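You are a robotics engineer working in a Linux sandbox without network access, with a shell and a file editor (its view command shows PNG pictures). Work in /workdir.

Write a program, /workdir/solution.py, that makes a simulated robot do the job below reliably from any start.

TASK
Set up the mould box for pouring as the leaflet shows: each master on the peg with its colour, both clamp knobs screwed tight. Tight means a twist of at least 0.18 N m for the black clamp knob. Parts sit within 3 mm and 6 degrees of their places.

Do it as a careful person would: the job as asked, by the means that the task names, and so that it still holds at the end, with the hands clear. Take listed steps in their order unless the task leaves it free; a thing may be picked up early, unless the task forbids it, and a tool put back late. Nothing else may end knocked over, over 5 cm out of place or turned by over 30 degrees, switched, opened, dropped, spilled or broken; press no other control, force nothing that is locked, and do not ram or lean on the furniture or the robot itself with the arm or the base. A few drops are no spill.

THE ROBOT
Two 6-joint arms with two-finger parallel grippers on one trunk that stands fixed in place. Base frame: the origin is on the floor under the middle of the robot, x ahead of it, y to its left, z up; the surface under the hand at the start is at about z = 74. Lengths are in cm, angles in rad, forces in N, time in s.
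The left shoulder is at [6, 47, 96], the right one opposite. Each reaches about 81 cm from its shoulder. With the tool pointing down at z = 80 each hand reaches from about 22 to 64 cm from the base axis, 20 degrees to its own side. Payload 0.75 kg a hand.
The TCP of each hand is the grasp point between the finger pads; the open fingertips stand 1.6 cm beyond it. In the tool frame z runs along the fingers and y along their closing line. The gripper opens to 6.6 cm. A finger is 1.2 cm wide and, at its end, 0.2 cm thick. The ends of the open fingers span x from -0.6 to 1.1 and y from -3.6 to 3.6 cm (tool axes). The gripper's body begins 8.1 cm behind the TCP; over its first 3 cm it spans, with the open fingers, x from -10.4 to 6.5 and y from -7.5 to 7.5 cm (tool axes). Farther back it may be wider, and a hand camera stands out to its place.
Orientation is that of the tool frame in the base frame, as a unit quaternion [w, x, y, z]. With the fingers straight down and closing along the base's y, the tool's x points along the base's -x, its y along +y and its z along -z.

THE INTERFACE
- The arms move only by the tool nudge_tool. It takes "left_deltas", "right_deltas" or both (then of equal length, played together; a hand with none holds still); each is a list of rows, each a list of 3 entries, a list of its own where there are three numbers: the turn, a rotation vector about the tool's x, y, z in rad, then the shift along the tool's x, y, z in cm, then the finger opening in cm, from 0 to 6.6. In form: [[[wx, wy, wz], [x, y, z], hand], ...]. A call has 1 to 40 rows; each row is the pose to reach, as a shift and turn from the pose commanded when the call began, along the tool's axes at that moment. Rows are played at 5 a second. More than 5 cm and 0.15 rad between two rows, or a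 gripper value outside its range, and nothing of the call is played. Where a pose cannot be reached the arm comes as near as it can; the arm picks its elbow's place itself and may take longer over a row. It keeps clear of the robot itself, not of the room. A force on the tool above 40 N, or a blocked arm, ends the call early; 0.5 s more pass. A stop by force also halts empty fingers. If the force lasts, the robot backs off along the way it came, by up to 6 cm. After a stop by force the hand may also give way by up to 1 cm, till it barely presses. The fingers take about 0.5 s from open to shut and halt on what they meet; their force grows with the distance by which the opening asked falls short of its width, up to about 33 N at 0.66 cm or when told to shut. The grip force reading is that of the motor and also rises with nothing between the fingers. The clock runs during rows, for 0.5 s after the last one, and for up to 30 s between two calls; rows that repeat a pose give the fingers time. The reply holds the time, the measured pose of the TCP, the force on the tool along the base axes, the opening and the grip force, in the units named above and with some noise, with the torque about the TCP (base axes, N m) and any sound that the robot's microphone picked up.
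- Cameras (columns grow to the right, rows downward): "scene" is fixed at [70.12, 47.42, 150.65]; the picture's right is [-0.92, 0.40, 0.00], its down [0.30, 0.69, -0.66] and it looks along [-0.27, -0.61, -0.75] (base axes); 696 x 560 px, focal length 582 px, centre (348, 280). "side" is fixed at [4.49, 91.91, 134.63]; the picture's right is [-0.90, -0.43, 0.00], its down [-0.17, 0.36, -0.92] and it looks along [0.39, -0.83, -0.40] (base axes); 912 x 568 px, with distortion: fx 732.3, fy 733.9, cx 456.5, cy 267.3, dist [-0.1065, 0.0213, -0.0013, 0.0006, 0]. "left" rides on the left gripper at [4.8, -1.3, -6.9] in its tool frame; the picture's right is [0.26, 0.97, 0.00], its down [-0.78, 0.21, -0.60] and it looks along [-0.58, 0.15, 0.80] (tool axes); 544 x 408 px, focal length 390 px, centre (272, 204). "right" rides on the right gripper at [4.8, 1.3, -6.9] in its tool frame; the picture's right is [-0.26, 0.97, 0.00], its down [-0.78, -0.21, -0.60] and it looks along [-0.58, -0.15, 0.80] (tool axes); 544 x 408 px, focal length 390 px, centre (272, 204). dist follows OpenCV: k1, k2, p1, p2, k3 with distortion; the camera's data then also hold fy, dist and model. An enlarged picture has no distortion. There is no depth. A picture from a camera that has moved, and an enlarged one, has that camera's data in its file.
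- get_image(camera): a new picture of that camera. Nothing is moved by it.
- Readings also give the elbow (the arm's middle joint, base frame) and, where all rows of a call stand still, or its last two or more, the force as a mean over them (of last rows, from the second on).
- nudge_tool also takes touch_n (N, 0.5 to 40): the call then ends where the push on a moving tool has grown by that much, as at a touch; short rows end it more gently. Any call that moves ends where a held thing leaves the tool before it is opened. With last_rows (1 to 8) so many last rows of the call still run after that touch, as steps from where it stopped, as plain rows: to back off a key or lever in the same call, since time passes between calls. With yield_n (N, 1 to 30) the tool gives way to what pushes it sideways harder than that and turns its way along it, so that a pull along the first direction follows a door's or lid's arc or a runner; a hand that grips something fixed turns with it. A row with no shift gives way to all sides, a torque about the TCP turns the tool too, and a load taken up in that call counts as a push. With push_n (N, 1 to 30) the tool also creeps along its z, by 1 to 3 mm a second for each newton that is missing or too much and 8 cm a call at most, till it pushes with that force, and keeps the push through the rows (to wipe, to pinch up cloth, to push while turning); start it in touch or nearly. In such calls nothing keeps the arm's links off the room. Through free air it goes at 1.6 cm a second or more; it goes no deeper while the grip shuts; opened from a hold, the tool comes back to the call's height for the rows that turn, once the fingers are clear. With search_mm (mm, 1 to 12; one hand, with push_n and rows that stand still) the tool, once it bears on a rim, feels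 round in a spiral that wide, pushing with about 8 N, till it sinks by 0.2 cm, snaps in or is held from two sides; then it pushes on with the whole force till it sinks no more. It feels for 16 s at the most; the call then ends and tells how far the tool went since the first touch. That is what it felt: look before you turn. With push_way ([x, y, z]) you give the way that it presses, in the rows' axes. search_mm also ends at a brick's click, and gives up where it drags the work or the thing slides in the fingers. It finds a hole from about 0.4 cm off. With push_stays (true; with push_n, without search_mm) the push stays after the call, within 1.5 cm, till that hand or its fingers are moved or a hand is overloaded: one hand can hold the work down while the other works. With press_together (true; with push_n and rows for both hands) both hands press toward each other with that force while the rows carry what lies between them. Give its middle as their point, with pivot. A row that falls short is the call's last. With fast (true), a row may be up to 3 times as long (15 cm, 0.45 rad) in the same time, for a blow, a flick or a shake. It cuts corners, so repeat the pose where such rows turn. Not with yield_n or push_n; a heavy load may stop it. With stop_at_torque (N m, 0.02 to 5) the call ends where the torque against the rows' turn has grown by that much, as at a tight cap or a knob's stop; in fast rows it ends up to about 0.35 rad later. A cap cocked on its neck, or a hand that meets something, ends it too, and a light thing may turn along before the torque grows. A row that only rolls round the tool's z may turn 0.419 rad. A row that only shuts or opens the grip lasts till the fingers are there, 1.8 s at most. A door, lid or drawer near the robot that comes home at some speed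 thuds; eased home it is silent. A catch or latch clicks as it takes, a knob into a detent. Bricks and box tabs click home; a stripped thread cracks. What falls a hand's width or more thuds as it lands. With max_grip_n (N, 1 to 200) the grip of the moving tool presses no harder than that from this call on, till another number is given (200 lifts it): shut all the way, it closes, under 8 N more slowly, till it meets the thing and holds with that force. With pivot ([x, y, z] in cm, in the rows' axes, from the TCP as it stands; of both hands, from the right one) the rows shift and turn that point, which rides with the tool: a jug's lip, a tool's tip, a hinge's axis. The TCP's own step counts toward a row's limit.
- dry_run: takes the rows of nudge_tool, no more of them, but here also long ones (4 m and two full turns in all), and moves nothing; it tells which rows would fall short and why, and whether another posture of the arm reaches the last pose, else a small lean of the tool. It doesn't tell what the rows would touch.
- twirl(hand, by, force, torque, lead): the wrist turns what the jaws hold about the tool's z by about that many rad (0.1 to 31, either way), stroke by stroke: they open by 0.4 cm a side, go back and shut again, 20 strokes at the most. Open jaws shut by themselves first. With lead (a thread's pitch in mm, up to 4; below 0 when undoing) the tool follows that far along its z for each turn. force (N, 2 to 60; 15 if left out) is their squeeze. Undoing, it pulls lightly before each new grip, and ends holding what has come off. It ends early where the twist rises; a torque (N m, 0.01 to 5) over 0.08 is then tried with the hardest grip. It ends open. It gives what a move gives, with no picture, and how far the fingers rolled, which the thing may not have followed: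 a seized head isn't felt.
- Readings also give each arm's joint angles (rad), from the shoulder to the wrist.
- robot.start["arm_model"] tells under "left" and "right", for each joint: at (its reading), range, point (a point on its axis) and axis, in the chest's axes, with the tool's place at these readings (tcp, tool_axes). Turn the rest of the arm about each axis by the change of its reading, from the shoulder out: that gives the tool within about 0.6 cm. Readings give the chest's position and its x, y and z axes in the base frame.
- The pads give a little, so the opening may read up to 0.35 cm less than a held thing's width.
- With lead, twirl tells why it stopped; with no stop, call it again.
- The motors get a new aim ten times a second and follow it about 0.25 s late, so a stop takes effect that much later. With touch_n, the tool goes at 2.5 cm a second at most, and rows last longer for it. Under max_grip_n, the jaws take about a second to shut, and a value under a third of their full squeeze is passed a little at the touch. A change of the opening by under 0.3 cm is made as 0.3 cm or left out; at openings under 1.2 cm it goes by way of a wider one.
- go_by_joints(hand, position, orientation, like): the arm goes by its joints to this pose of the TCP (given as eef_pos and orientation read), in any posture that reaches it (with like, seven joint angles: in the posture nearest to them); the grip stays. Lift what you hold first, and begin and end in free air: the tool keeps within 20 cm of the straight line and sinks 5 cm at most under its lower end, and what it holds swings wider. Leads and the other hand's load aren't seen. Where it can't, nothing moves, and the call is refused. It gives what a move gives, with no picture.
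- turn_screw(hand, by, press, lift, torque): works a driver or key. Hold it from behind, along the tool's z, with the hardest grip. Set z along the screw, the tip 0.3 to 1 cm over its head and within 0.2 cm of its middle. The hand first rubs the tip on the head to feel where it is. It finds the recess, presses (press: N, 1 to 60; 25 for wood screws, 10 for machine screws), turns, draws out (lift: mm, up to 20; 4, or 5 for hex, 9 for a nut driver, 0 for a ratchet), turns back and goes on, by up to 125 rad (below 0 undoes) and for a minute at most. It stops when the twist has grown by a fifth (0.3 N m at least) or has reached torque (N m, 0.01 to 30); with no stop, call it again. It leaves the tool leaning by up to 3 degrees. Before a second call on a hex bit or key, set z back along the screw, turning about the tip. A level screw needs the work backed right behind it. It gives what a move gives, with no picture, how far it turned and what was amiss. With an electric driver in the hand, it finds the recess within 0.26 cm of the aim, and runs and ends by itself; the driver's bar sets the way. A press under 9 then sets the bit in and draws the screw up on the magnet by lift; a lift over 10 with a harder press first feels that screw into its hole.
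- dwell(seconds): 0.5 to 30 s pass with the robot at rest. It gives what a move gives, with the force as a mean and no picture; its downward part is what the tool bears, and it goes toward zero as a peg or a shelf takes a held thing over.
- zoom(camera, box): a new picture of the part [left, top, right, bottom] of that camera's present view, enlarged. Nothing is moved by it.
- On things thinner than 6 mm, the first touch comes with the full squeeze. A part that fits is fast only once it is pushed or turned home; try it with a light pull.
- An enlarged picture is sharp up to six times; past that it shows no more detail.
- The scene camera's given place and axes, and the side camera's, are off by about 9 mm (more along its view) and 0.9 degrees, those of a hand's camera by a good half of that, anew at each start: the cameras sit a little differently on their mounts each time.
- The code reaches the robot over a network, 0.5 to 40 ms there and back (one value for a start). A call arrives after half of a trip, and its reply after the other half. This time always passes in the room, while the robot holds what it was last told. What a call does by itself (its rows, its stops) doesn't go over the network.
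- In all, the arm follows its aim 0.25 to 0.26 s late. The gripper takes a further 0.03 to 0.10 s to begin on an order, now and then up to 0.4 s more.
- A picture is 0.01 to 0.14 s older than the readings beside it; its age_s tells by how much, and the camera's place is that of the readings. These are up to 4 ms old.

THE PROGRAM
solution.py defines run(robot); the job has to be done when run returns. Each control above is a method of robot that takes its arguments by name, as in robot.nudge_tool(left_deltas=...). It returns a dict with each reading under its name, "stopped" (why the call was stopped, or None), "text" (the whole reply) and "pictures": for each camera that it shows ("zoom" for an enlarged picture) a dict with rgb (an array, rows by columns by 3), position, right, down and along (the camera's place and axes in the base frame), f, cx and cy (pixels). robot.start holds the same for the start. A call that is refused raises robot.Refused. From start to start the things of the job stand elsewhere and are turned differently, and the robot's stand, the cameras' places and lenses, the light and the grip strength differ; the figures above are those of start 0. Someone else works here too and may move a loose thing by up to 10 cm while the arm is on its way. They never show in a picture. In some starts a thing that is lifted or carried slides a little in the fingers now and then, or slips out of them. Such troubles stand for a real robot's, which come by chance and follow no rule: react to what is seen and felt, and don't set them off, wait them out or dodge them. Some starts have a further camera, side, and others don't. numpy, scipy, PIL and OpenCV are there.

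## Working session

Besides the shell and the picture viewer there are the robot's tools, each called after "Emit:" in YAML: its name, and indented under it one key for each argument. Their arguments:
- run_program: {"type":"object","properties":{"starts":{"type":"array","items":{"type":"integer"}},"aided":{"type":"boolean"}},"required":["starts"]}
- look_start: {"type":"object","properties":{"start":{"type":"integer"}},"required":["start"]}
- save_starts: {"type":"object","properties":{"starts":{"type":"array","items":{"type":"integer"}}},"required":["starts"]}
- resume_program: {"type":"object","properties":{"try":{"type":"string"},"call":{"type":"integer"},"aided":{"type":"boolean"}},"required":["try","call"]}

Start 0 reads:
time: 0.0
left_eef_pos: [34.41, 7.76, 99.73]
left_orientation: [-0.004, 0.003, 1.0, 0.007]
left_force: [0.0, 0.7, -0.2]
left_ft_torque: [-0.01, 0.05, 0.01]
left_gripper_width: 6.59
left_gripper_force: 0.2
left_joint angles: [0.944, 0.464, 0.0, 1.121, -0.002, 1.573, 0.939]
left_elbow: [17.01, 31.82, 120.09]
right_eef_pos: [30.13, -18.52, 107.37]
right_orientation: [-0.004, -0.002, 1.0, -0.006]
right_force: [0.3, 0.4, 0.2]
right_ft_torque: [-0.01, -0.02, -0.02]
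right_gripper_width: 6.59
right_gripper_force: 0.1
right_joint angles: [0.869, 0.058, 0.0, 1.456, -0.002, 1.644, 0.866]
right_elbow: [10.98, -41.1, 125.6]
chest position: [0.0, 0.01, 96.01]
chest axes: [[1.0, 0.0, 0.0], [0.0, 1.0, 0.0], [0.0, 0.0, 1.0]]
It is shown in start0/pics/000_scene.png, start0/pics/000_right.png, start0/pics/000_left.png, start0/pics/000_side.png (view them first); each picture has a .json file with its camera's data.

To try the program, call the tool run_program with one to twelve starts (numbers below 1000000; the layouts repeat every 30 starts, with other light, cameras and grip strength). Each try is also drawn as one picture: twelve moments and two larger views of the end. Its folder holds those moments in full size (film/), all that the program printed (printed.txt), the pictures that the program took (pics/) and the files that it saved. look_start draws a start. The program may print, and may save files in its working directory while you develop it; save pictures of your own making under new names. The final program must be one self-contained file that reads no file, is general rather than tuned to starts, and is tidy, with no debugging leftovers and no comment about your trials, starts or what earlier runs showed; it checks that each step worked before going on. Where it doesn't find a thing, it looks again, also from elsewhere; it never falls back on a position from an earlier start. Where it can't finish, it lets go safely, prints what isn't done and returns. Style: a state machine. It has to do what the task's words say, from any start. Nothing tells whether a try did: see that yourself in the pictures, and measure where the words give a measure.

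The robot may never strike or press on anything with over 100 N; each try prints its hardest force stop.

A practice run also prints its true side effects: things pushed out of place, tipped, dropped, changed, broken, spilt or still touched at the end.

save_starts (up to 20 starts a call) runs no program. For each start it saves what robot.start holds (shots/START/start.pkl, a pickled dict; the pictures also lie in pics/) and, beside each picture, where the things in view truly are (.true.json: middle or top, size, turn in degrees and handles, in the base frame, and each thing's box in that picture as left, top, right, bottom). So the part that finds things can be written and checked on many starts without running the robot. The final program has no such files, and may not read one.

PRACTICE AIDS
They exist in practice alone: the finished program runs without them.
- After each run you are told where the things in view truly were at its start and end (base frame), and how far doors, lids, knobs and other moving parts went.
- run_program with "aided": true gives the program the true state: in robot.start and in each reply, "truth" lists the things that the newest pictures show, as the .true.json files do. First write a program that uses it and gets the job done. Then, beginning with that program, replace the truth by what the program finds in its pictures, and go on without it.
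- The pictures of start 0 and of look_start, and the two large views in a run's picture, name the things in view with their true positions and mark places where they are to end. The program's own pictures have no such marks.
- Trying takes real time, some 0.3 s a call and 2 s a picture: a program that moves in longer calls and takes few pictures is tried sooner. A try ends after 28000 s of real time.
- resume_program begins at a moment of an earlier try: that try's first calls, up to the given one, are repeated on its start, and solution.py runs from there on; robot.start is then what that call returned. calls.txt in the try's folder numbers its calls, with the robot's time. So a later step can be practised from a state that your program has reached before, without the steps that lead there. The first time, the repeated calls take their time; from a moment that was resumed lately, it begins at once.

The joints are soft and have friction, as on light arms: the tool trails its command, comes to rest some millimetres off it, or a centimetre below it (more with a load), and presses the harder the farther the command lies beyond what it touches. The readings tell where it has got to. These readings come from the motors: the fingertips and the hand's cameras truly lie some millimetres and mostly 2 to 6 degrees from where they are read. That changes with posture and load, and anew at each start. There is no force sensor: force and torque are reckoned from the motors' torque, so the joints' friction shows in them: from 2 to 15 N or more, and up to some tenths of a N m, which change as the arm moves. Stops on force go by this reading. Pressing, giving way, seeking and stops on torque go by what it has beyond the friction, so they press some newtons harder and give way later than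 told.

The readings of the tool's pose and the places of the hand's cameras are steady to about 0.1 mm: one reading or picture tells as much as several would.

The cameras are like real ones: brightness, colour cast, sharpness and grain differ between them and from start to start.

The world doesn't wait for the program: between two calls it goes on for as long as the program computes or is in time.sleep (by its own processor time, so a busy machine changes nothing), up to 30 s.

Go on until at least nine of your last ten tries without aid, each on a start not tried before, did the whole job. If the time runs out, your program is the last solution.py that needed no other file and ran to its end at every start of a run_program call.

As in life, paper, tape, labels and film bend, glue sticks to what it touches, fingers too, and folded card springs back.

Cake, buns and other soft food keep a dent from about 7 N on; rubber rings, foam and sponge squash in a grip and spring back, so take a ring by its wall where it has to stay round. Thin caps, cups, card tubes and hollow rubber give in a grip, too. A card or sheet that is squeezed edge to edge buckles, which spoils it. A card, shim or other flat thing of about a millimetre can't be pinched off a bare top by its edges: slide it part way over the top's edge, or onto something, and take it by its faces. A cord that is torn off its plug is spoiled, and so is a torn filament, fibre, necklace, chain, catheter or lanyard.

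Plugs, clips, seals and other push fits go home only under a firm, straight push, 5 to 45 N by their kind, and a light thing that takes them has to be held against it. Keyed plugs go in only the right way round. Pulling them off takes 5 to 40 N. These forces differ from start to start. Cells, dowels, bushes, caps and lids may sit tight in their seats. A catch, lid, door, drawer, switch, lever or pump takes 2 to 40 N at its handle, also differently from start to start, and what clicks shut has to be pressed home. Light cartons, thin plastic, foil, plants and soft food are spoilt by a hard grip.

```bash
cd /workdir; ls -laR . | head -50; cat start0/pics/*.json; nproc; python3 -c "import cv2, scipy, numpy; print(cv2.__version__, scipy.__version__, numpy.__version__)"; python3 --version
```

```text
.:
total 16
drwxr-xr-x  4 agent agent 4096 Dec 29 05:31 .
drwxr-xr-x 22 root  root  4096 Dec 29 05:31 ..
drwxr-xr-x  2 agent agent 4096 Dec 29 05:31 pics
drwxr-xr-x  3 agent agent 4096 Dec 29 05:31 start0

./pics:
total 8
drwxr-xr-x 2 agent agent 4096 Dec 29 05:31 .
drwxr-xr-x 4 agent agent 4096 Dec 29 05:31 ..

./start0:
total 12
drwxr-xr-x 3 agent agent 4096 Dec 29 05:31 .
drwxr-xr-x 4 agent agent 4096 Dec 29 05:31 ..
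drwxr-xr-x 2 agent agent 4096 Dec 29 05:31 pics

./start0/pics:
total 2060
drwxr-xr-x 2 agent agent   4096 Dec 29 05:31 .
drwxr-xr-x 3 agent agent   4096 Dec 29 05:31 ..
-rw-r--r-- 1 agent agent    195 Jan  1  1970 000_left.json
-rw-r--r-- 1 agent agent 356226 Jan  1  1970 000_left.png
-rw-r--r-- 1 agent agent    195 Jan  1  1970 000_right.json
-rw-r--r-- 1 agent agent 338608 Jan  1  1970 000_right.png
-rw-r--r-- 1 agent agent    195 Jan  1  1970 000_scene.json
-rw-r--r-- 1 agent agent 600329 Jan  1  1970 000_scene.png
-rw-r--r-- 1 agent agent    274 Jan  1  1970 000_side.json
-rw-r--r-- 1 agent agent 782803 Jan  1  1970 000_side.png
{"position": [29.65, 6.45, 106.69], "right": [-0.2501, 0.9681, 0.0162], "down": [0.7824, 0.1923, 0.5924], "along": [0.5704, 0.1608, -0.8055], "f": 390.4, "cx": 272.0, "cy": 204.0, "age_s": 0.035}{"position": [25.46, -17.1, 114.38], "right": [0.2544, 0.967, -0.0136], "down": [0.7812, -0.1972, 0.5922], "along": [0.57, -0.1612, -0.8057], "f": 390.4, "cx": 272.0, "cy": 204.0, "age_s": 0.026}{"position": [70.12, 47.42, 150.65], "right": [-0.9156, 0.4022, 0.0], "down": [0.3012, 0.6857, -0.6626], "along": [-0.2665, -0.6066, -0.749], "f": 581.9, "cx": 348.0, "cy": 280.0, "age_s": 0.048}{"position": [4.49, 91.91, 134.63], "right": [-0.9039, -0.4277, 0.0], "down": [-0.169, 0.3572, -0.9186], "along": [0.3929, -0.8303, -0.3952], "f": 732.3, "cx": 456.5, "cy": 267.3, "fy": 733.9, "dist": [-0.1065, 0.0213, -0.0013, 0.0006, 0], "model": "radial", "age_s": 0.041}2
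4.12.0 1.16.1 2.3.5
Python 3.13.15
```

View /workdir/start0/pics/000_scene.png

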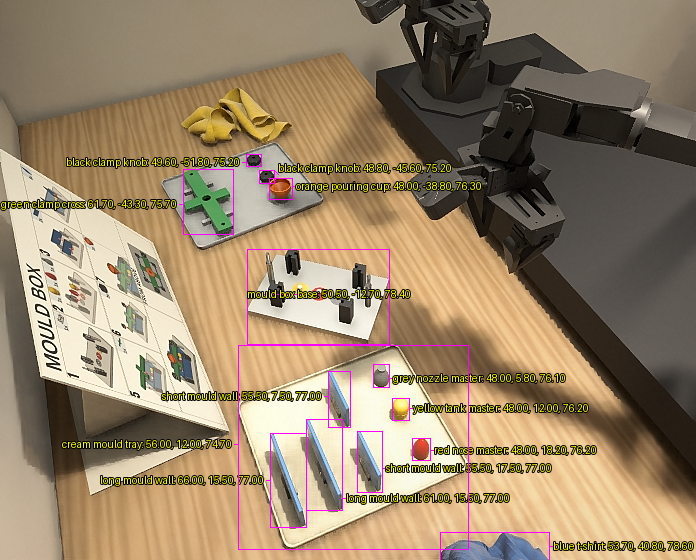

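View /workdir/start0/pics/000_right.png

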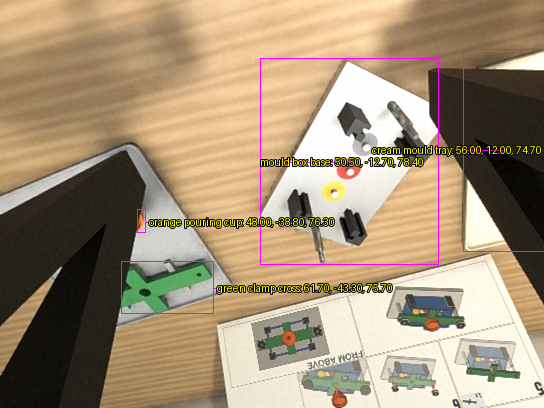

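View /workdir/start0/pics/000_left.png

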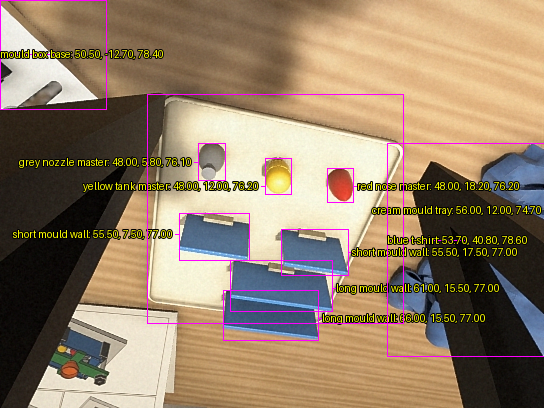

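View /workdir/start0/pics/000_side.png

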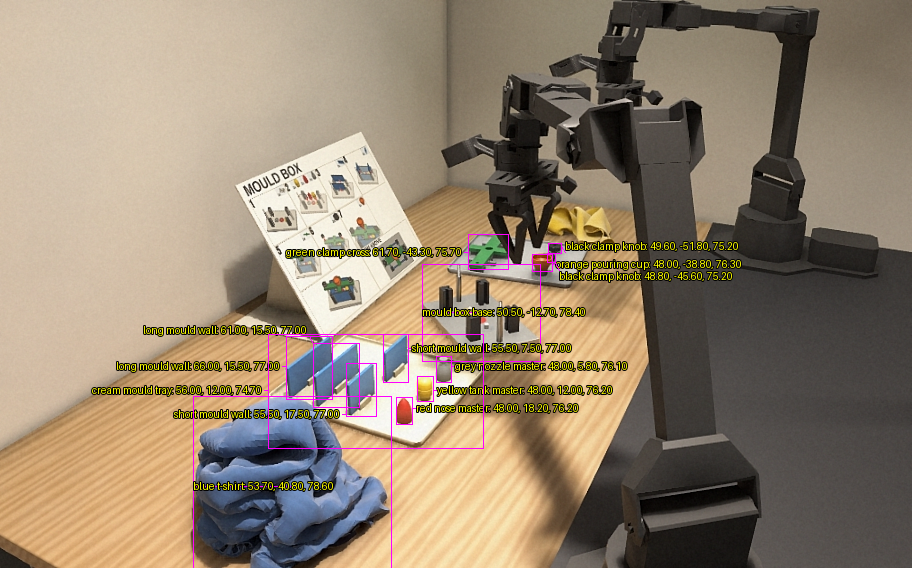

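Emit:
save_starts:
  starts: [0,1,2,3,4,5,6,7,8,9,10,11,12,13,14,15,16,17,18,19]

```text
shots/0: start.pkl, pics/000_scene.true.json, pics/000_right.true.json, pics/000_left.true.json, pics/000_side.true.json
shots/1: start.pkl, pics/000_scene.true.json, pics/000_right.true.json, pics/000_left.true.json, pics/000_side.true.json
shots/2: start.pkl, pics/000_scene.true.json, pics/000_right.true.json, pics/000_left.true.json, pics/000_side.true.json
shots/3: start.pkl, pics/000_scene.true.json, pics/000_right.true.json, pics/000_left.true.json, pics/000_side.true.json
shots/4: start.pkl, pics/000_scene.true.json, pics/000_right.true.json, pics/000_left.true.json, pics/000_side.true.json
shots/5: start.pkl, pics/000_scene.true.json, pics/000_right.true.json, pics/000_left.true.json, pics/000_side.true.json
shots/6: start.pkl, pics/000_scene.true.json, pics/000_right.true.json, pics/000_left.true.json, pics/000_side.true.json
shots/7: start.pkl, pics/000_scene.true.json, pics/000_right.true.json, pics/000_left.true.json, pics/000_side.true.json
shots/8: start.pkl, pics/000_scene.true.json, pics/000_right.true.json, pics/000_left.true.json, pics/000_side.true.json
shots/9: start.pkl, pics/000_scene.true.json, pics/000_right.true.json, pics/000_left.true.json, pics/000_side.true.json
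shots/10: start.pkl, pics/000_scene.true.json, pics/000_right.true.json, pics/000_left.true.json, pics/000_side.true.json
shots/11: start.pkl, pics/000_scene.true.json, pics/000_right.true.json, pics/000_left.true.json, pics/000_side.true.json
shots/12: start.pkl, pics/000_scene.true.json, pics/000_right.true.json, pics/000_left.true.json, pics/000_side.true.json
shots/13: start.pkl, pics/000_scene.true.json, pics/000_right.true.json, pics/000_left.true.json, pics/000_side.true.json
shots/14: start.pkl, pics/000_scene.true.json, pics/000_right.true.json, pics/000_left.true.json, pics/000_side.true.json
shots/15: start.pkl, pics/000_scene.true.json, pics/000_right.true.json, pics/000_left.true.json, pics/000_side.true.json
shots/16: start.pkl, pics/000_scene.true.json, pics/000_right.true.json, pics/000_left.true.json, pics/000_side.true.json
shots/17: start.pkl, pics/000_scene.true.json, pics/000_right.true.json, pics/000_left.true.json, pics/000_side.true.json
shots/18: start.pkl, pics/000_scene.true.json, pics/000_right.true.json, pics/000_left.true.json, pics/000_side.true.json
shots/19: start.pkl, pics/000_scene.true.json, pics/000_right.true.json, pics/000_left.true.json, pics/000_side.true.json
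```

Emit:
save_starts:
  starts: [20,21,22,23,24,25,26,27,28,29]

```text
shots/20: start.pkl, pics/000_scene.true.json, pics/000_right.true.json, pics/000_left.true.json, pics/000_side.true.json
shots/21: start.pkl, pics/000_scene.true.json, pics/000_right.true.json, pics/000_left.true.json, pics/000_side.true.json
shots/22: start.pkl, pics/000_scene.true.json, pics/000_right.true.json, pics/000_left.true.json, pics/000_side.true.json
shots/23: start.pkl, pics/000_scene.true.json, pics/000_right.true.json, pics/000_left.true.json, pics/000_side.true.json
shots/24: start.pkl, pics/000_scene.true.json, pics/000_right.true.json, pics/000_left.true.json, pics/000_side.true.json
shots/25: start.pkl, pics/000_scene.true.json, pics/000_right.true.json, pics/000_left.true.json, pics/000_side.true.json
shots/26: start.pkl, pics/000_scene.true.json, pics/000_right.true.json, pics/000_left.true.json, pics/000_side.true.json
shots/27: start.pkl, pics/000_scene.true.json, pics/000_right.true.json, pics/000_left.true.json, pics/000_side.true.json
shots/28: start.pkl, pics/000_scene.true.json, pics/000_right.true.json, pics/000_left.true.json, pics/000_side.true.json
shots/29: start.pkl, pics/000_scene.true.json, pics/000_right.true.json, pics/000_left.true.json, pics/000_side.true.json
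```

```bash
cd /workdir; ls shots/0 shots/0/pics; cat shots/0/pics/000_scene.true.json; echo; python3 -c "
import pickle
d=pickle.load(open('shots/0/start.pkl','rb'))
for k,v in d.items():
    if k=='pictures':
        for c,p in v.items(): print(c,{a:(b.shape if hasattr(b,'shape') else b) for a,b in p.items()})
    else: print(k,':',v)
"
```

```text
shots/0:
pics
start.pkl

shots/0/pics:
000_left.json
000_left.png
000_left.true.json
000_right.json
000_right.png
000_right.true.json
000_scene.json
000_scene.png
000_scene.true.json
000_side.json
000_side.png
000_side.true.json
{"time_s": 0.0, "things": [{"name": "mould box base", "centre": [50.5, -12.7, 78.4], "size": [20.6, 13.2, 8.8], "yaw": -41.0, "tilt": 0, "foot_top_z": [74.0, 82.8], "box": [247, 249, 389, 344]}, {"name": "grey nozzle master", "centre": [48.0, 5.8, 76.1], "size": [2.4, 2.4, 3.5], "yaw": -90.0, "tilt": 0, "foot_top_z": [74.4, 77.9], "box": [373, 364, 389, 387]}, {"name": "red nose master", "centre": [48.0, 18.2, 76.2], "size": [2.3, 2.3, 3.6], "yaw": -90.0, "tilt": 0, "foot_top_z": [74.4, 78.0], "box": [412, 438, 430, 460]}, {"name": "yellow tank master", "centre": [48.0, 12.0, 76.2], "size": [2.3, 2.3, 3.6], "yaw": -90.0, "tilt": 0, "foot_top_z": [74.4, 77.9], "box": [392, 398, 409, 420]}, {"name": "long mould wall", "centre": [66.0, 15.5, 77.0], "size": [10.9, 0.5, 5.2], "yaw": -90.0, "tilt": 0, "foot_top_z": [74.4, 79.6], "box": [270, 433, 306, 527]}, {"name": "short mould wall", "centre": [55.5, 17.5, 77.0], "size": [6.5, 0.5, 5.2], "yaw": -90.0, "tilt": 0, "foot_top_z": [74.4, 79.6], "box": [357, 431, 382, 492]}, {"name": "long mould wall", "centre": [61.0, 15.5, 77.0], "size": [10.9, 0.5, 5.2], "yaw": -90.0, "tilt": 0, "foot_top_z": [74.4, 79.6], "box": [306, 419, 342, 510]}, {"name": "short mould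 wall", "centre": [55.5, 7.5, 77.0], "size": [6.5, 0.5, 5.2], "yaw": -90.0, "tilt": 0, "foot_top_z": [74.4, 79.6], "box": [328, 371, 350, 427]}, {"name": "green clamp cross", "centre": [61.7, -43.3, 75.7], "size": [19.4, 8.8, 0.8], "yaw": -83.0, "tilt": 0, "foot_top_z": [75.3, 76.1], "box": [183, 169, 233, 234]}, {"name": "orange pouring cup", "centre": [48.0, -38.8, 76.3], "size": [4.2, 4.2, 3.6], "yaw": -83.0, "tilt": 0, "foot_top_z": [74.5, 78.1], "box": [269, 178, 292, 199]}, {"name": "black clamp knob", "centre": [48.8, -45.6, 75.2], "size": [2.9, 2.9, 1.6], "yaw": -83.0, "tilt": 0, "foot_top_z": [74.4, 76.0], "box": [259, 170, 274, 183]}, {"name": "black clamp knob", "centre": [49.6, -51.8, 75.2], "size": [2.9, 2.9, 1.6], "yaw": -83.0, "tilt": 0, "foot_top_z": [74.4, 76.0], "box": [246, 154, 261, 166]}, {"name": "cream mould tray", "centre": [56.0, 12.0, 74.7], "size": [22.0, 26.0, 1.4], "yaw": -90.0, "tilt": 0, "foot_top_z": [74.0, 75.4], "box": [238, 345, 468, 549]}, {"name": "blue t-shirt", "centre": [53.7, 40.8, 78.6], "corners": [[40.5, 34.9, 74.2], [64.1, 30.3, 74.4], [62.8, 44.0, 74.1], [46.5, 50.4, 74.6]], "top_z": 88.3, "own_corners": [[54.3, 43.5, 78.6], [44.5, 39.6, 74.1], [52.2, 43.3, 74.1], [60.3, 29.2, 74.1]], "lies_open": 0.12, "neck": [52.7, 37.7, 74.7], "box": [440, 532, 549, 560]}]}
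stopped : None
text : time: 0.0
left_eef_pos: [34.41, 7.76, 99.73]
left_orientation: [-0.004, 0.003, 1.0, 0.007]
left_force: [0.0, 0.7, -0.2]
left_ft_torque: [-0.01, 0.05, 0.01]
left_gripper_width: 6.59
left_gripper_force: 0.2
left_joint angles: [0.944, 0.464, 0.0, 1.121, -0.002, 1.573, 0.939]
left_elbow: [17.01, 31.82, 120.09]
right_eef_pos: [30.13, -18.52, 107.37]
right_orientation: [-0.004, -0.002, 1.0, -0.006]
right_force: [0.3, 0.4, 0.2]
right_ft_torque: [-0.01, -0.02, -0.02]
right_gripper_width: 6.59
right_gripper_force: 0.1
right_joint angles: [0.869, 0.058, 0.0, 1.456, -0.002, 1.644, 0.866]
right_elbow: [10.98, -41.1, 125.6]
chest position: [0.0, 0.01, 96.01]
chest axes: [[1.0, 0.0, 0.0], [0.0, 1.0, 0.0], [0.0, 0.0, 1.0]]
time : 0.0
left_eef_pos : [34.41, 7.76, 99.73]
left_orientation : [-0.004, 0.003, 1.0, 0.007]
left_force : [0.0, 0.7, -0.2]
left_ft_torque : [-0.01, 0.05, 0.01]
left_gripper_width : 6.59
left_gripper_force : 0.2
left_joint angles : [0.944, 0.464, 0.0, 1.121, -0.002, 1.573, 0.939]
left_elbow : [17.01, 31.82, 120.09]
right_eef_pos : [30.13, -18.52, 107.37]
right_orientation : [-0.004, -0.002, 1.0, -0.006]
right_force : [0.3, 0.4, 0.2]
right_ft_torque : [-0.01, -0.02, -0.02]
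right_gripper_width : 6.59
right_gripper_force : 0.1
right_joint angles : [0.869, 0.058, 0.0, 1.456, -0.002, 1.644, 0.866]
right_elbow : [10.98, -41.1, 125.6]
chest position : [0.0, 0.01, 96.01]
chest axes : [[1.0, 0.0, 0.0], [0.0, 1.0, 0.0], [0.0, 0.0, 1.0]]
scene {'position': (3,), 'right': (3,), 'down': (3,), 'along': (3,), 'f': 581.9, 'cx': 348.0, 'cy': 280.0, 'age_s': 0.048, 'rgb': (560, 696, 3)}
right {'position': (3,), 'right': (3,), 'down': (3,), 'along': (3,), 'f': 390.4, 'cx': 272.0, 'cy': 204.0, 'age_s': 0.026, 'rgb': (408, 544, 3)}
left {'position': (3,), 'right': (3,), 'down': (3,), 'along': (3,), 'f': 390.4, 'cx': 272.0, 'cy': 204.0, 'age_s': 0.035, 'rgb': (408, 544, 3)}
side {'position': (3,), 'right': (3,), 'down': (3,), 'along': (3,), 'f': 732.3, 'cx': 456.5, 'cy': 267.3, 'fy': 733.9, 'dist': (5,), 'model': 'radial', 'age_s': 0.041, 'rgb': (568, 912, 3)}
arm_model : {'left': {'at': [0.94492, 0.46513, 0.00017, 1.12068, -0.00105, 1.57272, 0.93934], 'range': [[-3.05433, 3.05433], [-1.81514, 1.22173], [0.0, 0.0], [0.03491, 3.10669], [-3.05433, 3.05433], [-1.8326, 2.19911], [-3.05433, 3.05433]], 'point': [[6.0, 47.0, -4.8], [6.0, 47.0, 0.0], [6.0, 47.0, 0.0], [17.0, 31.78, 24.14], [28.72, 15.57, 23.84], [34.57, 7.47, 23.69], [34.48, 7.62, 13.22]], 'axis': [[0.0, 0.0, -1.0], [0.8104, 0.5858, 0.0], [0.0, 0.0, 0.0], [0.8104, 0.5858, 0.0], [-0.5858, 0.8103, 0.0149], [0.8104, 0.5858, 0.001], [0.009, -0.0142, 0.9999]], 'slides': [False, False, False, False, False, False, False], 'tcp': [34.4, 7.75, 3.72], 'tool_axes': [[-1.0, 0.0047, 0.0083], [0.0048, 0.9999, 0.0141], [-0.0082, 0.0142, -0.9999]]}, 'right': {'at': [0.869, 0.05777, 0.0, 1.45526, -0.00122, 1.6434, 0.86499], 'range': [[-3.05433, 3.05433], [-1.81514, 1.22173], [0.0, 0.0], [0.03491, 3.10669], [-3.05433,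 3.05433], [-1.8326, 2.19911], [-3.05433, 3.05433]], 'point': [[6.0, -47.0, -4.81], [6.0, -47.0, 0.0], [6.0, -47.0, 0.0], [10.96, -41.14, 29.61], [23.85, -25.89, 30.76], [30.29, -18.27, 31.34], [30.2, -18.39, 20.87]], 'axis': [[0.0, 0.0, 1.0], [-0.7636, 0.6456, 0.0], [0.0, 0.0, 0.0], [-0.7636, 0.6456, 0.0], [0.6446, 0.7624, 0.0579], [-0.7636, 0.6457, -0.0013], [-0.0085, -0.0121, -0.9999]], 'slides': [False, False, False, False, False, False, False], 'tcp': [30.13, -18.51, 11.37], 'tool_axes': [[-1.0, -0.0031, 0.0077], [-0.0032, 0.9999, -0.012], [-0.0077, -0.0121, -0.9999]]}}
```

```bash
cd /workdir; cat > lib0.py <<'E'
import pickle, json, glob, numpy as np, cv2
def load(s): return pickle.load(open(f'/workdir/shots/{s}/start.pkl','rb'))
def truth(s):
    out=[]
    for c in ['scene','side','left','right']:
        try: t=json.load(open(f'/workdir/shots/{s}/pics/000_{c}.true.json'))['things']
        except Exception: continue
        for x in t:
            if not any(o['name']==x['name'] and o['centre']==x['centre'] for o in out): out.append(x)
    return out
E
python3 -c "
from lib0 import *
for s in range(30):
    d=load(s)
    print('==',s,list(d['pictures']),d['left_eef_pos'],d['right_eef_pos'],d['chest position'],'sc',d['pictures']['scene']['position'],d['pictures']['scene']['f'])
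    for t in truth(s): print('   ',t['name'],t['centre'],t.get('size'),t.get('yaw'),t.get('tilt'),t.get('foot_top_z'))
" > all_truth.txt; head -150 all_truth.txt
```

```text
== 0 ['scene', 'right', 'left', 'side'] [34.41, 7.76, 99.73] [30.13, -18.52, 107.37] [0.0, 0.01, 96.01] sc [ 70.12  47.42 150.65] 581.9
    mould box base [50.5, -12.7, 78.4] [20.6, 13.2, 8.8] -41.0 0 [74.0, 82.8]
    grey nozzle master [48.0, 5.8, 76.1] [2.4, 2.4, 3.5] -90.0 0 [74.4, 77.9]
    red nose master [48.0, 18.2, 76.2] [2.3, 2.3, 3.6] -90.0 0 [74.4, 78.0]
    yellow tank master [48.0, 12.0, 76.2] [2.3, 2.3, 3.6] -90.0 0 [74.4, 77.9]
    long mould wall [66.0, 15.5, 77.0] [10.9, 0.5, 5.2] -90.0 0 [74.4, 79.6]
    short mould wall [55.5, 17.5, 77.0] [6.5, 0.5, 5.2] -90.0 0 [74.4, 79.6]
    long mould wall [61.0, 15.5, 77.0] [10.9, 0.5, 5.2] -90.0 0 [74.4, 79.6]
    short mould wall [55.5, 7.5, 77.0] [6.5, 0.5, 5.2] -90.0 0 [74.4, 79.6]
    green clamp cross [61.7, -43.3, 75.7] [19.4, 8.8, 0.8] -83.0 0 [75.3, 76.1]
    orange pouring cup [48.0, -38.8, 76.3] [4.2, 4.2, 3.6] -83.0 0 [74.5, 78.1]
    black clamp knob [48.8, -45.6, 75.2] [2.9, 2.9, 1.6] -83.0 0 [74.4, 76.0]
    black clamp knob [49.6, -51.8, 75.2] [2.9, 2.9, 1.6] -83.0 0 [74.4, 76.0]
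    cream mould tray [56.0, 12.0, 74.7] [22.0, 26.0, 1.4] -90.0 0 [74.0, 75.4]
    blue t-shirt [53.7, 40.8, 78.6] None None None None
== 1 ['scene', 'right', 'left', 'side'] [37.44, 18.29, 99.45] [36.62, -19.95, 102.79] [-0.0, -0.0, 96.0] sc [ 53.66 -68.71 157.08] 557.4
    mould box base [50.9, -9.0, 78.4] [20.6, 13.2, 8.8] -84.0 0 [74.0, 82.8]
    grey nozzle master [48.0, 10.8, 76.1] [2.4, 2.4, 3.5] -90.0 0 [74.4, 77.9]
    red nose master [48.0, 23.2, 76.2] [2.3, 2.3, 3.6] -90.0 0 [74.4, 78.0]
    yellow tank master [48.0, 17.0, 76.2] [2.3, 2.3, 3.6] -90.0 0 [74.4, 77.9]
    long mould wall [66.0, 20.5, 77.0] [10.9, 0.5, 5.2] -90.0 0 [74.4, 79.6]
    short mould wall [55.5, 22.5, 77.0] [6.5, 0.5, 5.2] -90.0 0 [74.4, 79.6]
    long mould wall [61.0, 20.5, 77.0] [10.9, 0.5, 5.2] -90.0 0 [74.4, 79.6]
    short mould wall [55.5, 12.5, 77.0] [6.5, 0.5, 5.2] -90.0 0 [74.4, 79.6]
    green clamp cross [61.3, -34.8, 75.7] [19.4, 8.8, 0.8] -83.0 0 [75.3, 76.1]
    orange pouring cup [47.6, -30.5, 76.3] [4.2, 4.2, 3.6] -82.0 0 [74.5, 78.1]
    black clamp knob [48.5, -37.3, 75.2] [2.9, 2.9, 1.6] -83.0 0 [74.4, 76.0]
    black clamp knob [49.3, -43.4, 75.2] [2.9, 2.9, 1.6] -83.0 0 [74.4, 76.0]
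    cream mould tray [56.0, 17.0, 74.7] [22.0, 26.0, 1.4] -90.0 0 [74.0, 75.4]
    grey mould tray [54.3, -35.7, 74.8] [22.0, 26.0, 1.6] -83.0 0 [74.0, 75.6]
    blue t-shirt [53.7, 45.8, 78.6] None None None None
== 2 ['scene', 'right', 'left', 'side'] [28.12, 6.56, 105.5] [40.46, -26.44, 101.27] [0.0, 0.01, 96.0] sc [ 19.24  55.83 134.82] 742.6
    mould box base [48.6, -13.5, 78.4] [20.6, 13.2, 8.8] -166.0 0 [74.0, 82.8]
    grey nozzle master [48.0, 5.8, 76.1] [2.4, 2.4, 3.5] -90.0 0 [74.4, 77.9]
    red nose master [48.0, 18.2, 76.2] [2.3, 2.3, 3.6] -90.0 0 [74.4, 78.0]
    yellow tank master [48.0, 12.0, 76.2] [2.3, 2.3, 3.6] -90.0 0 [74.4, 77.9]
    long mould wall [66.0, 15.5, 77.0] [10.9, 0.5, 5.2] -90.0 0 [74.4, 79.6]
    short mould wall [55.5, 17.5, 77.0] [6.5, 0.5, 5.2] -90.0 0 [74.4, 79.6]
    long mould wall [61.0, 15.5, 77.0] [10.9, 0.5, 5.2] -90.0 0 [74.4, 79.6]
    short mould wall [55.5, 7.5, 77.0] [6.5, 0.5, 5.2] -90.0 0 [74.4, 79.6]
    green clamp cross [61.0, -42.8, 75.7] [19.4, 8.8, 0.8] -89.0 0 [75.3, 76.1]
    orange pouring cup [48.0, -37.0, 76.3] [4.2, 4.2, 3.6] -89.0 0 [74.5, 78.1]
    black clamp knob [48.0, -43.8, 75.2] [2.9, 2.9, 1.6] -89.0 0 [74.4, 76.0]
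    black clamp knob [48.1, -50.0, 75.2] [2.9, 2.9, 1.6] -89.0 0 [74.4, 76.0]
    grey mould tray [54.0, -42.9, 74.8] [22.0, 26.0, 1.6] -89.0 0 [74.0, 75.6]
    cream mould tray [56.0, 12.0, 74.7] [22.0, 26.0, 1.4] -90.0 0 [74.0, 75.4]
== 3 ['scene', 'right', 'left', 'side'] [37.83, 17.64, 100.5] [34.13, -8.91, 102.3] [0.0, 0.01, 95.98] sc [ 62.82 -60.65 157.17] 555.8
    mould box base [55.7, -2.4, 78.4] [20.6, 13.2, 8.8] 27.0 0 [74.0, 82.8]
    grey nozzle master [48.0, 15.8, 76.1] [2.4, 2.4, 3.5] -90.0 0 [74.4, 77.9]
    red nose master [48.0, 28.2, 76.2] [2.3, 2.3, 3.6] -90.0 0 [74.4, 78.0]
    yellow tank master [48.0, 22.0, 76.2] [2.3, 2.3, 3.6] -90.0 0 [74.4, 77.9]
    long mould wall [66.0, 25.5, 77.0] [10.9, 0.5, 5.2] -90.0 0 [74.4, 79.6]
    short mould wall [55.5, 27.5, 77.0] [6.5, 0.5, 5.2] -90.0 0 [74.4, 79.6]
    long mould wall [61.0, 25.5, 77.0] [10.9, 0.5, 5.2] -90.0 0 [74.4, 79.6]
    short mould wall [55.5, 17.5, 77.0] [6.5, 0.5, 5.2] -90.0 0 [74.4, 79.6]
    green clamp cross [61.0, -29.2, 75.7] [19.4, 8.8, 0.8] -96.0 0 [75.3, 76.1]
    orange pouring cup [48.7, -21.8, 76.3] [4.2, 4.2, 3.6] -96.0 0 [74.5, 78.1]
    black clamp knob [48.0, -28.6, 75.2] [2.9, 2.9, 1.6] -96.0 0 [74.4, 76.0]
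    black clamp knob [47.4, -34.8, 75.2] [2.9, 2.9, 1.6] -96.0 0 [74.4, 76.0]
    cream mould tray [56.0, 22.0, 74.7] [22.0, 26.0, 1.4] -90.0 0 [74.0, 75.4]
    grey mould tray [54.1, -28.4, 74.8] [22.0, 26.0, 1.6] -96.0 0 [74.0, 75.6]
    blue t-shirt [53.7, 50.8, 78.6] None None None None
== 4 ['scene', 'right', 'left', 'side'] [32.68, 13.4, 103.71] [27.77, -7.84, 105.31] [-0.01, 0.0, 96.0] sc [ 24.77  64.9  140.79] 705.0
    mould box base [50.7, -3.1, 78.4] [20.6, 13.2, 8.8] -95.0 0 [74.0, 82.8]
    grey nozzle master [48.0, 15.8, 76.1] [2.4, 2.4, 3.5] -90.0 0 [74.4, 77.9]
    red nose master [48.0, 28.2, 76.2] [2.3, 2.3, 3.6] -90.0 0 [74.4, 78.0]
    yellow tank master [48.0, 22.0, 76.2] [2.3, 2.3, 3.6] -90.0 0 [74.4, 77.9]
    long mould wall [66.0, 25.5, 77.0] [10.9, 0.5, 5.2] -90.0 0 [74.4, 79.6]
    short mould wall [55.5, 27.5, 77.0] [6.5, 0.5, 5.2] -90.0 0 [74.4, 79.6]
    long mould wall [61.0, 25.5, 77.0] [10.9, 0.5, 5.2] -90.0 0 [74.4, 79.6]
    short mould wall [55.5, 17.5, 77.0] [6.5, 0.5, 5.2] -90.0 0 [74.4, 79.6]
    green clamp cross [61.2, -32.9, 75.7] [19.4, 8.8, 0.8] -93.0 0 [75.3, 76.1]
    orange pouring cup [48.5, -26.3, 76.3] [4.2, 4.2, 3.6] -92.0 0 [74.5, 78.1]
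    black clamp knob [48.2, -33.1, 75.2] [2.9, 2.9, 1.6] -93.0 0 [74.4, 76.0]
    black clamp knob [47.9, -39.3, 75.2] [2.9, 2.9, 1.6] -93.0 0 [74.4, 76.0]
    cream mould tray [56.0, 22.0, 74.7] [22.0, 26.0, 1.4] -90.0 0 [74.0, 75.4]
== 5 ['scene', 'right', 'left', 'side'] [34.17, 24.07, 107.75] [27.25, -9.46, 106.91] [0.01, 0.01, 96.0] sc [ 32.12 -57.15 155.6 ] 605.6
    mould box base [54.7, 2.1, 78.4] [20.6, 13.2, 8.8] 141.0 0 [74.0, 82.8]
    grey nozzle master [48.0, 20.8, 76.1] [2.4, 2.4, 3.5] -90.0 0 [74.4, 77.9]
    red nose master [48.0, 33.2, 76.2] [2.3, 2.3, 3.6] -90.0 0 [74.4, 78.0]
    yellow tank master [48.0, 27.0, 76.2] [2.3, 2.3, 3.6] -90.0 0 [74.4, 77.9]
    long mould wall [66.0, 30.5, 77.0] [10.9, 0.5, 5.2] -90.0 0 [74.4, 79.6]
    short mould wall [55.5, 32.5, 77.0] [6.5, 0.5, 5.2] -90.0 0 [74.4, 79.6]
    long mould wall [61.0, 30.5, 77.0] [10.9, 0.5, 5.2] -90.0 0 [74.4, 79.6]
    short mould wall [55.5, 22.5, 77.0] [6.5, 0.5, 5.2] -90.0 0 [74.4, 79.6]
    green clamp cross [62.0, -23.4, 75.7] [19.4, 8.8, 0.8] -87.0 0 [75.3, 76.1]
    orange pouring cup [48.7, -18.0, 76.3] [4.2, 4.2, 3.6] -87.0 0 [74.5, 78.1]
    black clamp knob [49.1, -24.8, 75.2] [2.9, 2.9, 1.6] -87.0 0 [74.4, 76.0]
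    black clamp knob [49.3, -31.0, 75.2] [2.9, 2.9, 1.6] -87.0 0 [74.4, 76.0]
    cream mould tray [56.0, 27.0, 74.7] [22.0, 26.0, 1.4] -90.0 0 [74.0, 75.4]
== 6 ['scene', 'right', 'left', 'side'] [33.62, 10.74, 103.48] [30.86, -17.24, 108.48] [-0.01, -0.01, 95.99] sc [ 27.64  35.63 162.11] 678.9
    mould box base [49.1, -12.1, 78.4] [20.6, 13.2, 8.8] 145.0 0 [74.0, 82.8]
    grey nozzle master [48.0, 5.8, 76.1] [2.4, 2.4, 3.5] -90.0 0 [74.4, 77.9]
    red nose master [48.0, 18.2, 76.2] [2.3, 2.3, 3.6] -90.0 0 [74.4, 78.0]
    yellow tank master [48.0, 12.0, 76.2] [2.3, 2.3, 3.6] -90.0 0 [74.4, 77.9]
    long mould wall [66.0, 15.5, 77.0] [10.9, 0.5, 5.2] -90.0 0 [74.4, 79.6]
    short mould wall [55.5, 17.5, 77.0] [6.5, 0.5, 5.2] -90.0 0 [74.4, 79.6]
    long mould wall [61.0, 15.5, 77.0] [10.9, 0.5, 5.2] -90.0 0 [74.4, 79.6]
    short mould wall [55.5, 7.5, 77.0] [6.5, 0.5, 5.2] -90.0 0 [74.4, 79.6]
    green clamp cross [62.9, -42.3, 75.7] [19.4, 8.8, 0.8] -90.0 0 [75.3, 76.1]
    orange pouring cup [50.0, -36.1, 76.3] [4.2, 4.2, 3.6] -90.0 0 [74.5, 78.1]
    black clamp knob [49.9, -42.9, 75.2] [2.9, 2.9, 1.6] -90.0 0 [74.4, 76.0]
    black clamp knob [49.9, -49.1, 75.2] [2.9, 2.9, 1.6] -90.0 0 [74.4, 76.0]
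    cream mould tray [56.0, 12.0, 74.7] [22.0, 26.0, 1.4] -90.0 0 [74.0, 75.4]
    blue t-shirt [53.7, 40.8, 78.6] None None None None
== 7 ['scene', 'right', 'left', 'side'] [32.41, 14.12, 102.96] [32.28, -14.26, 104.95] [0.0, -0.02, 96.0] sc [  0.52  59.76 186.09] 769.3
    mould box base [54.2, -4.4, 78.4] [20.6, 13.2, 8.8] -77.0 0 [74.0, 82.8]
    grey nozzle master [48.0, 15.8, 76.1] [2.4, 2.4, 3.5] -90.0 0 [74.4, 77.9]
    red nose master [48.0, 28.2, 76.2] [2.3, 2.3, 3.6] -90.0 0 [74.4, 78.0]
    yellow tank master [48.0, 22.0, 76.2] [2.3, 2.3, 3.6] -90.0 0 [74.4, 77.9]
    long mould wall [66.0, 25.5, 77.0] [10.9, 0.5, 5.2] -90.0 0 [74.4, 79.6]
    short mould wall [55.5, 27.5, 77.0] [6.5, 0.5, 5.2] -90.0 0 [74.4, 79.6]
    long mould wall [61.0, 25.5, 77.0] [10.9, 0.5, 5.2] -90.0 0 [74.4, 79.6]
    short mould wall [55.5, 17.5, 77.0] [6.5, 0.5, 5.2] -90.0 0 [74.4, 79.6]
    green clamp cross [63.2, -29.0, 75.7] [19.4, 8.8, 0.8] -89.0 0 [75.3, 76.1]
    orange pouring cup [50.1, -23.2, 76.3] [4.2, 4.2, 3.6] -89.0 0 [74.5, 78.1]
    black clamp knob [50.2, -30.0, 75.2] [2.9, 2.9, 1.6] -89.0 0 [74.4, 76.0]
    black clamp knob [50.3, -36.2, 75.2] [2.9, 2.9, 1.6] -89.0 0 [74.4, 76.0]
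    cream mould tray [56.0, 22.0, 74.7] [22.0, 26.0, 1.4] -90.0 0 [74.0, 75.4]
    grey mould tray [56.2, -29.1, 74.8] [22.0, 26.0, 1.6] -89.0 0 [74.0, 75.6]
== 8 ['scene', 'right', 'left', 'side'] [36.38, 20.43, 100.53] [32.93, -12.67, 100.74] [-0.0, -0.01, 95.99] sc [ 81.99 -55.85 156.94] 539.9
    mould box base [50.3, -3.1, 78.4] [20.6, 13.2, 8.8] 46.0 0 [74.0, 82.8]
    grey nozzle master [48.0, 15.8, 76.1] [2.4, 2.4, 3.5] -90.0 0 [74.4, 77.9]
    red nose master [48.0, 28.2, 76.2] [2.3, 2.3, 3.6] -90.0 0 [74.4, 78.0]
    yellow tank master [48.0, 22.0, 76.2] [2.3, 2.3, 3.6] -90.0 0 [74.4, 77.9]
    long mould wall [66.0, 25.5, 77.0] [10.9, 0.5, 5.2] -90.0 0 [74.4, 79.6]
    short mould wall [55.5, 27.5, 77.0] [6.5, 0.5, 5.2] -90.0 0 [74.4, 79.6]
    long mould wall [61.0, 25.5, 77.0] [10.9, 0.5, 5.2] -90.0 0 [74.4, 79.6]
    short mould wall [55.5, 17.5, 77.0] [6.5, 0.5, 5.2] -90.0 0 [74.4, 79.6]
    green clamp cross [62.2, -32.4, 75.7] [19.4, 8.8, 0.8] -92.0 0 [75.3, 76.1]
    orange pouring cup [49.4, -26.0, 76.3] [4.2, 4.2, 3.6] -92.0 0 [74.5, 78.1]
    black clamp knob [49.2, -32.8, 75.2] [2.9, 2.9, 1.6] -92.0 0 [74.4, 76.0]
    black clamp knob [49.0, -39.0, 75.2] [2.9, 2.9, 1.6] -92.0 0 [74.4, 76.0]
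    cream mould tray [56.0, 22.0, 74.7] [22.0, 26.0, 1.4] -90.0 0 [74.0, 75.4]
    grey mould tray [55.2, -32.2, 74.8] [22.0, 26.0, 1.6] -92.0 0 [74.0, 75.6]
    blue t-shirt [53.7, 50.8, 78.6] None None None None
== 9 ['scene', 'right', 'left', 'side'] [27.1, 10.07, 107.91] [35.96, -21.05, 105.06] [0.01, 0.01, 96.01] sc [ 23.05  38.88 161.56] 687.8
    mould box base [50.8, -10.3, 78.4] [20.6, 13.2, 8.8] 12.0 0 [74.0, 82.8]
    grey nozzle master [48.0, 10.8, 76.1] [2.4, 2.4, 3.5] -90.0 0 [74.4, 77.9]
    red nose master [48.0, 23.2, 76.2] [2.3, 2.3, 3.6] -90.0 0 [74.4, 78.0]
    yellow tank master [48.0, 17.0, 76.2] [2.3, 2.3, 3.6] -90.0 0 [74.4, 77.9]
    long mould wall [66.0, 20.5, 77.0] [10.9, 0.5, 5.2] -90.0 0 [74.4, 79.6]
    short mould wall [55.5, 22.5, 77.0] [6.5, 0.5, 5.2] -90.0 0 [74.4, 79.6]
    long mould wall [61.0, 20.5, 77.0] [10.9, 0.5, 5.2] -90.0 0 [74.4, 79.6]
    short mould wall [55.5, 12.5, 77.0] [6.5, 0.5, 5.2] -90.0 0 [74.4, 79.6]
    green clamp cross [61.5, -36.2, 75.7] [19.4, 8.8, 0.8] -82.0 0 [75.3, 76.1]
    orange pouring cup [47.8, -31.9, 76.3] [4.2, 4.2, 3.6] -82.0 0 [74.5, 78.1]
    black clamp knob [48.7, -38.7, 75.2] [2.9, 2.9, 1.6] -82.0 0 [74.4, 76.0]
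    black clamp knob [49.5, -44.8, 75.2] [2.9, 2.9, 1.6] -82.0 0 [74.4, 76.0]
    grey mould tray [54.6, -37.1, 74.8] [22.0, 26.0, 1.6] -82.0 0 [74.0, 75.6]
```

```bash
cd /workdir; python3 -c "
from lib0 import *
for k in range(5):
    ims=[]
    for s in range(k*6,k*6+6):
        im=load(s)['pictures']['scene']['rgb'][:,:,::-1].copy()
        cv2.putText(im,str(s),(10,30),0,1,(0,0,255),2)
        ims.append(cv2.resize(im,(696,560)))
    cv2.imwrite(f'pics/m{k}.png',np.vstack([np.hstack(ims[:3]),np.hstack(ims[3:])]))
"
```

```text
(no output)
```

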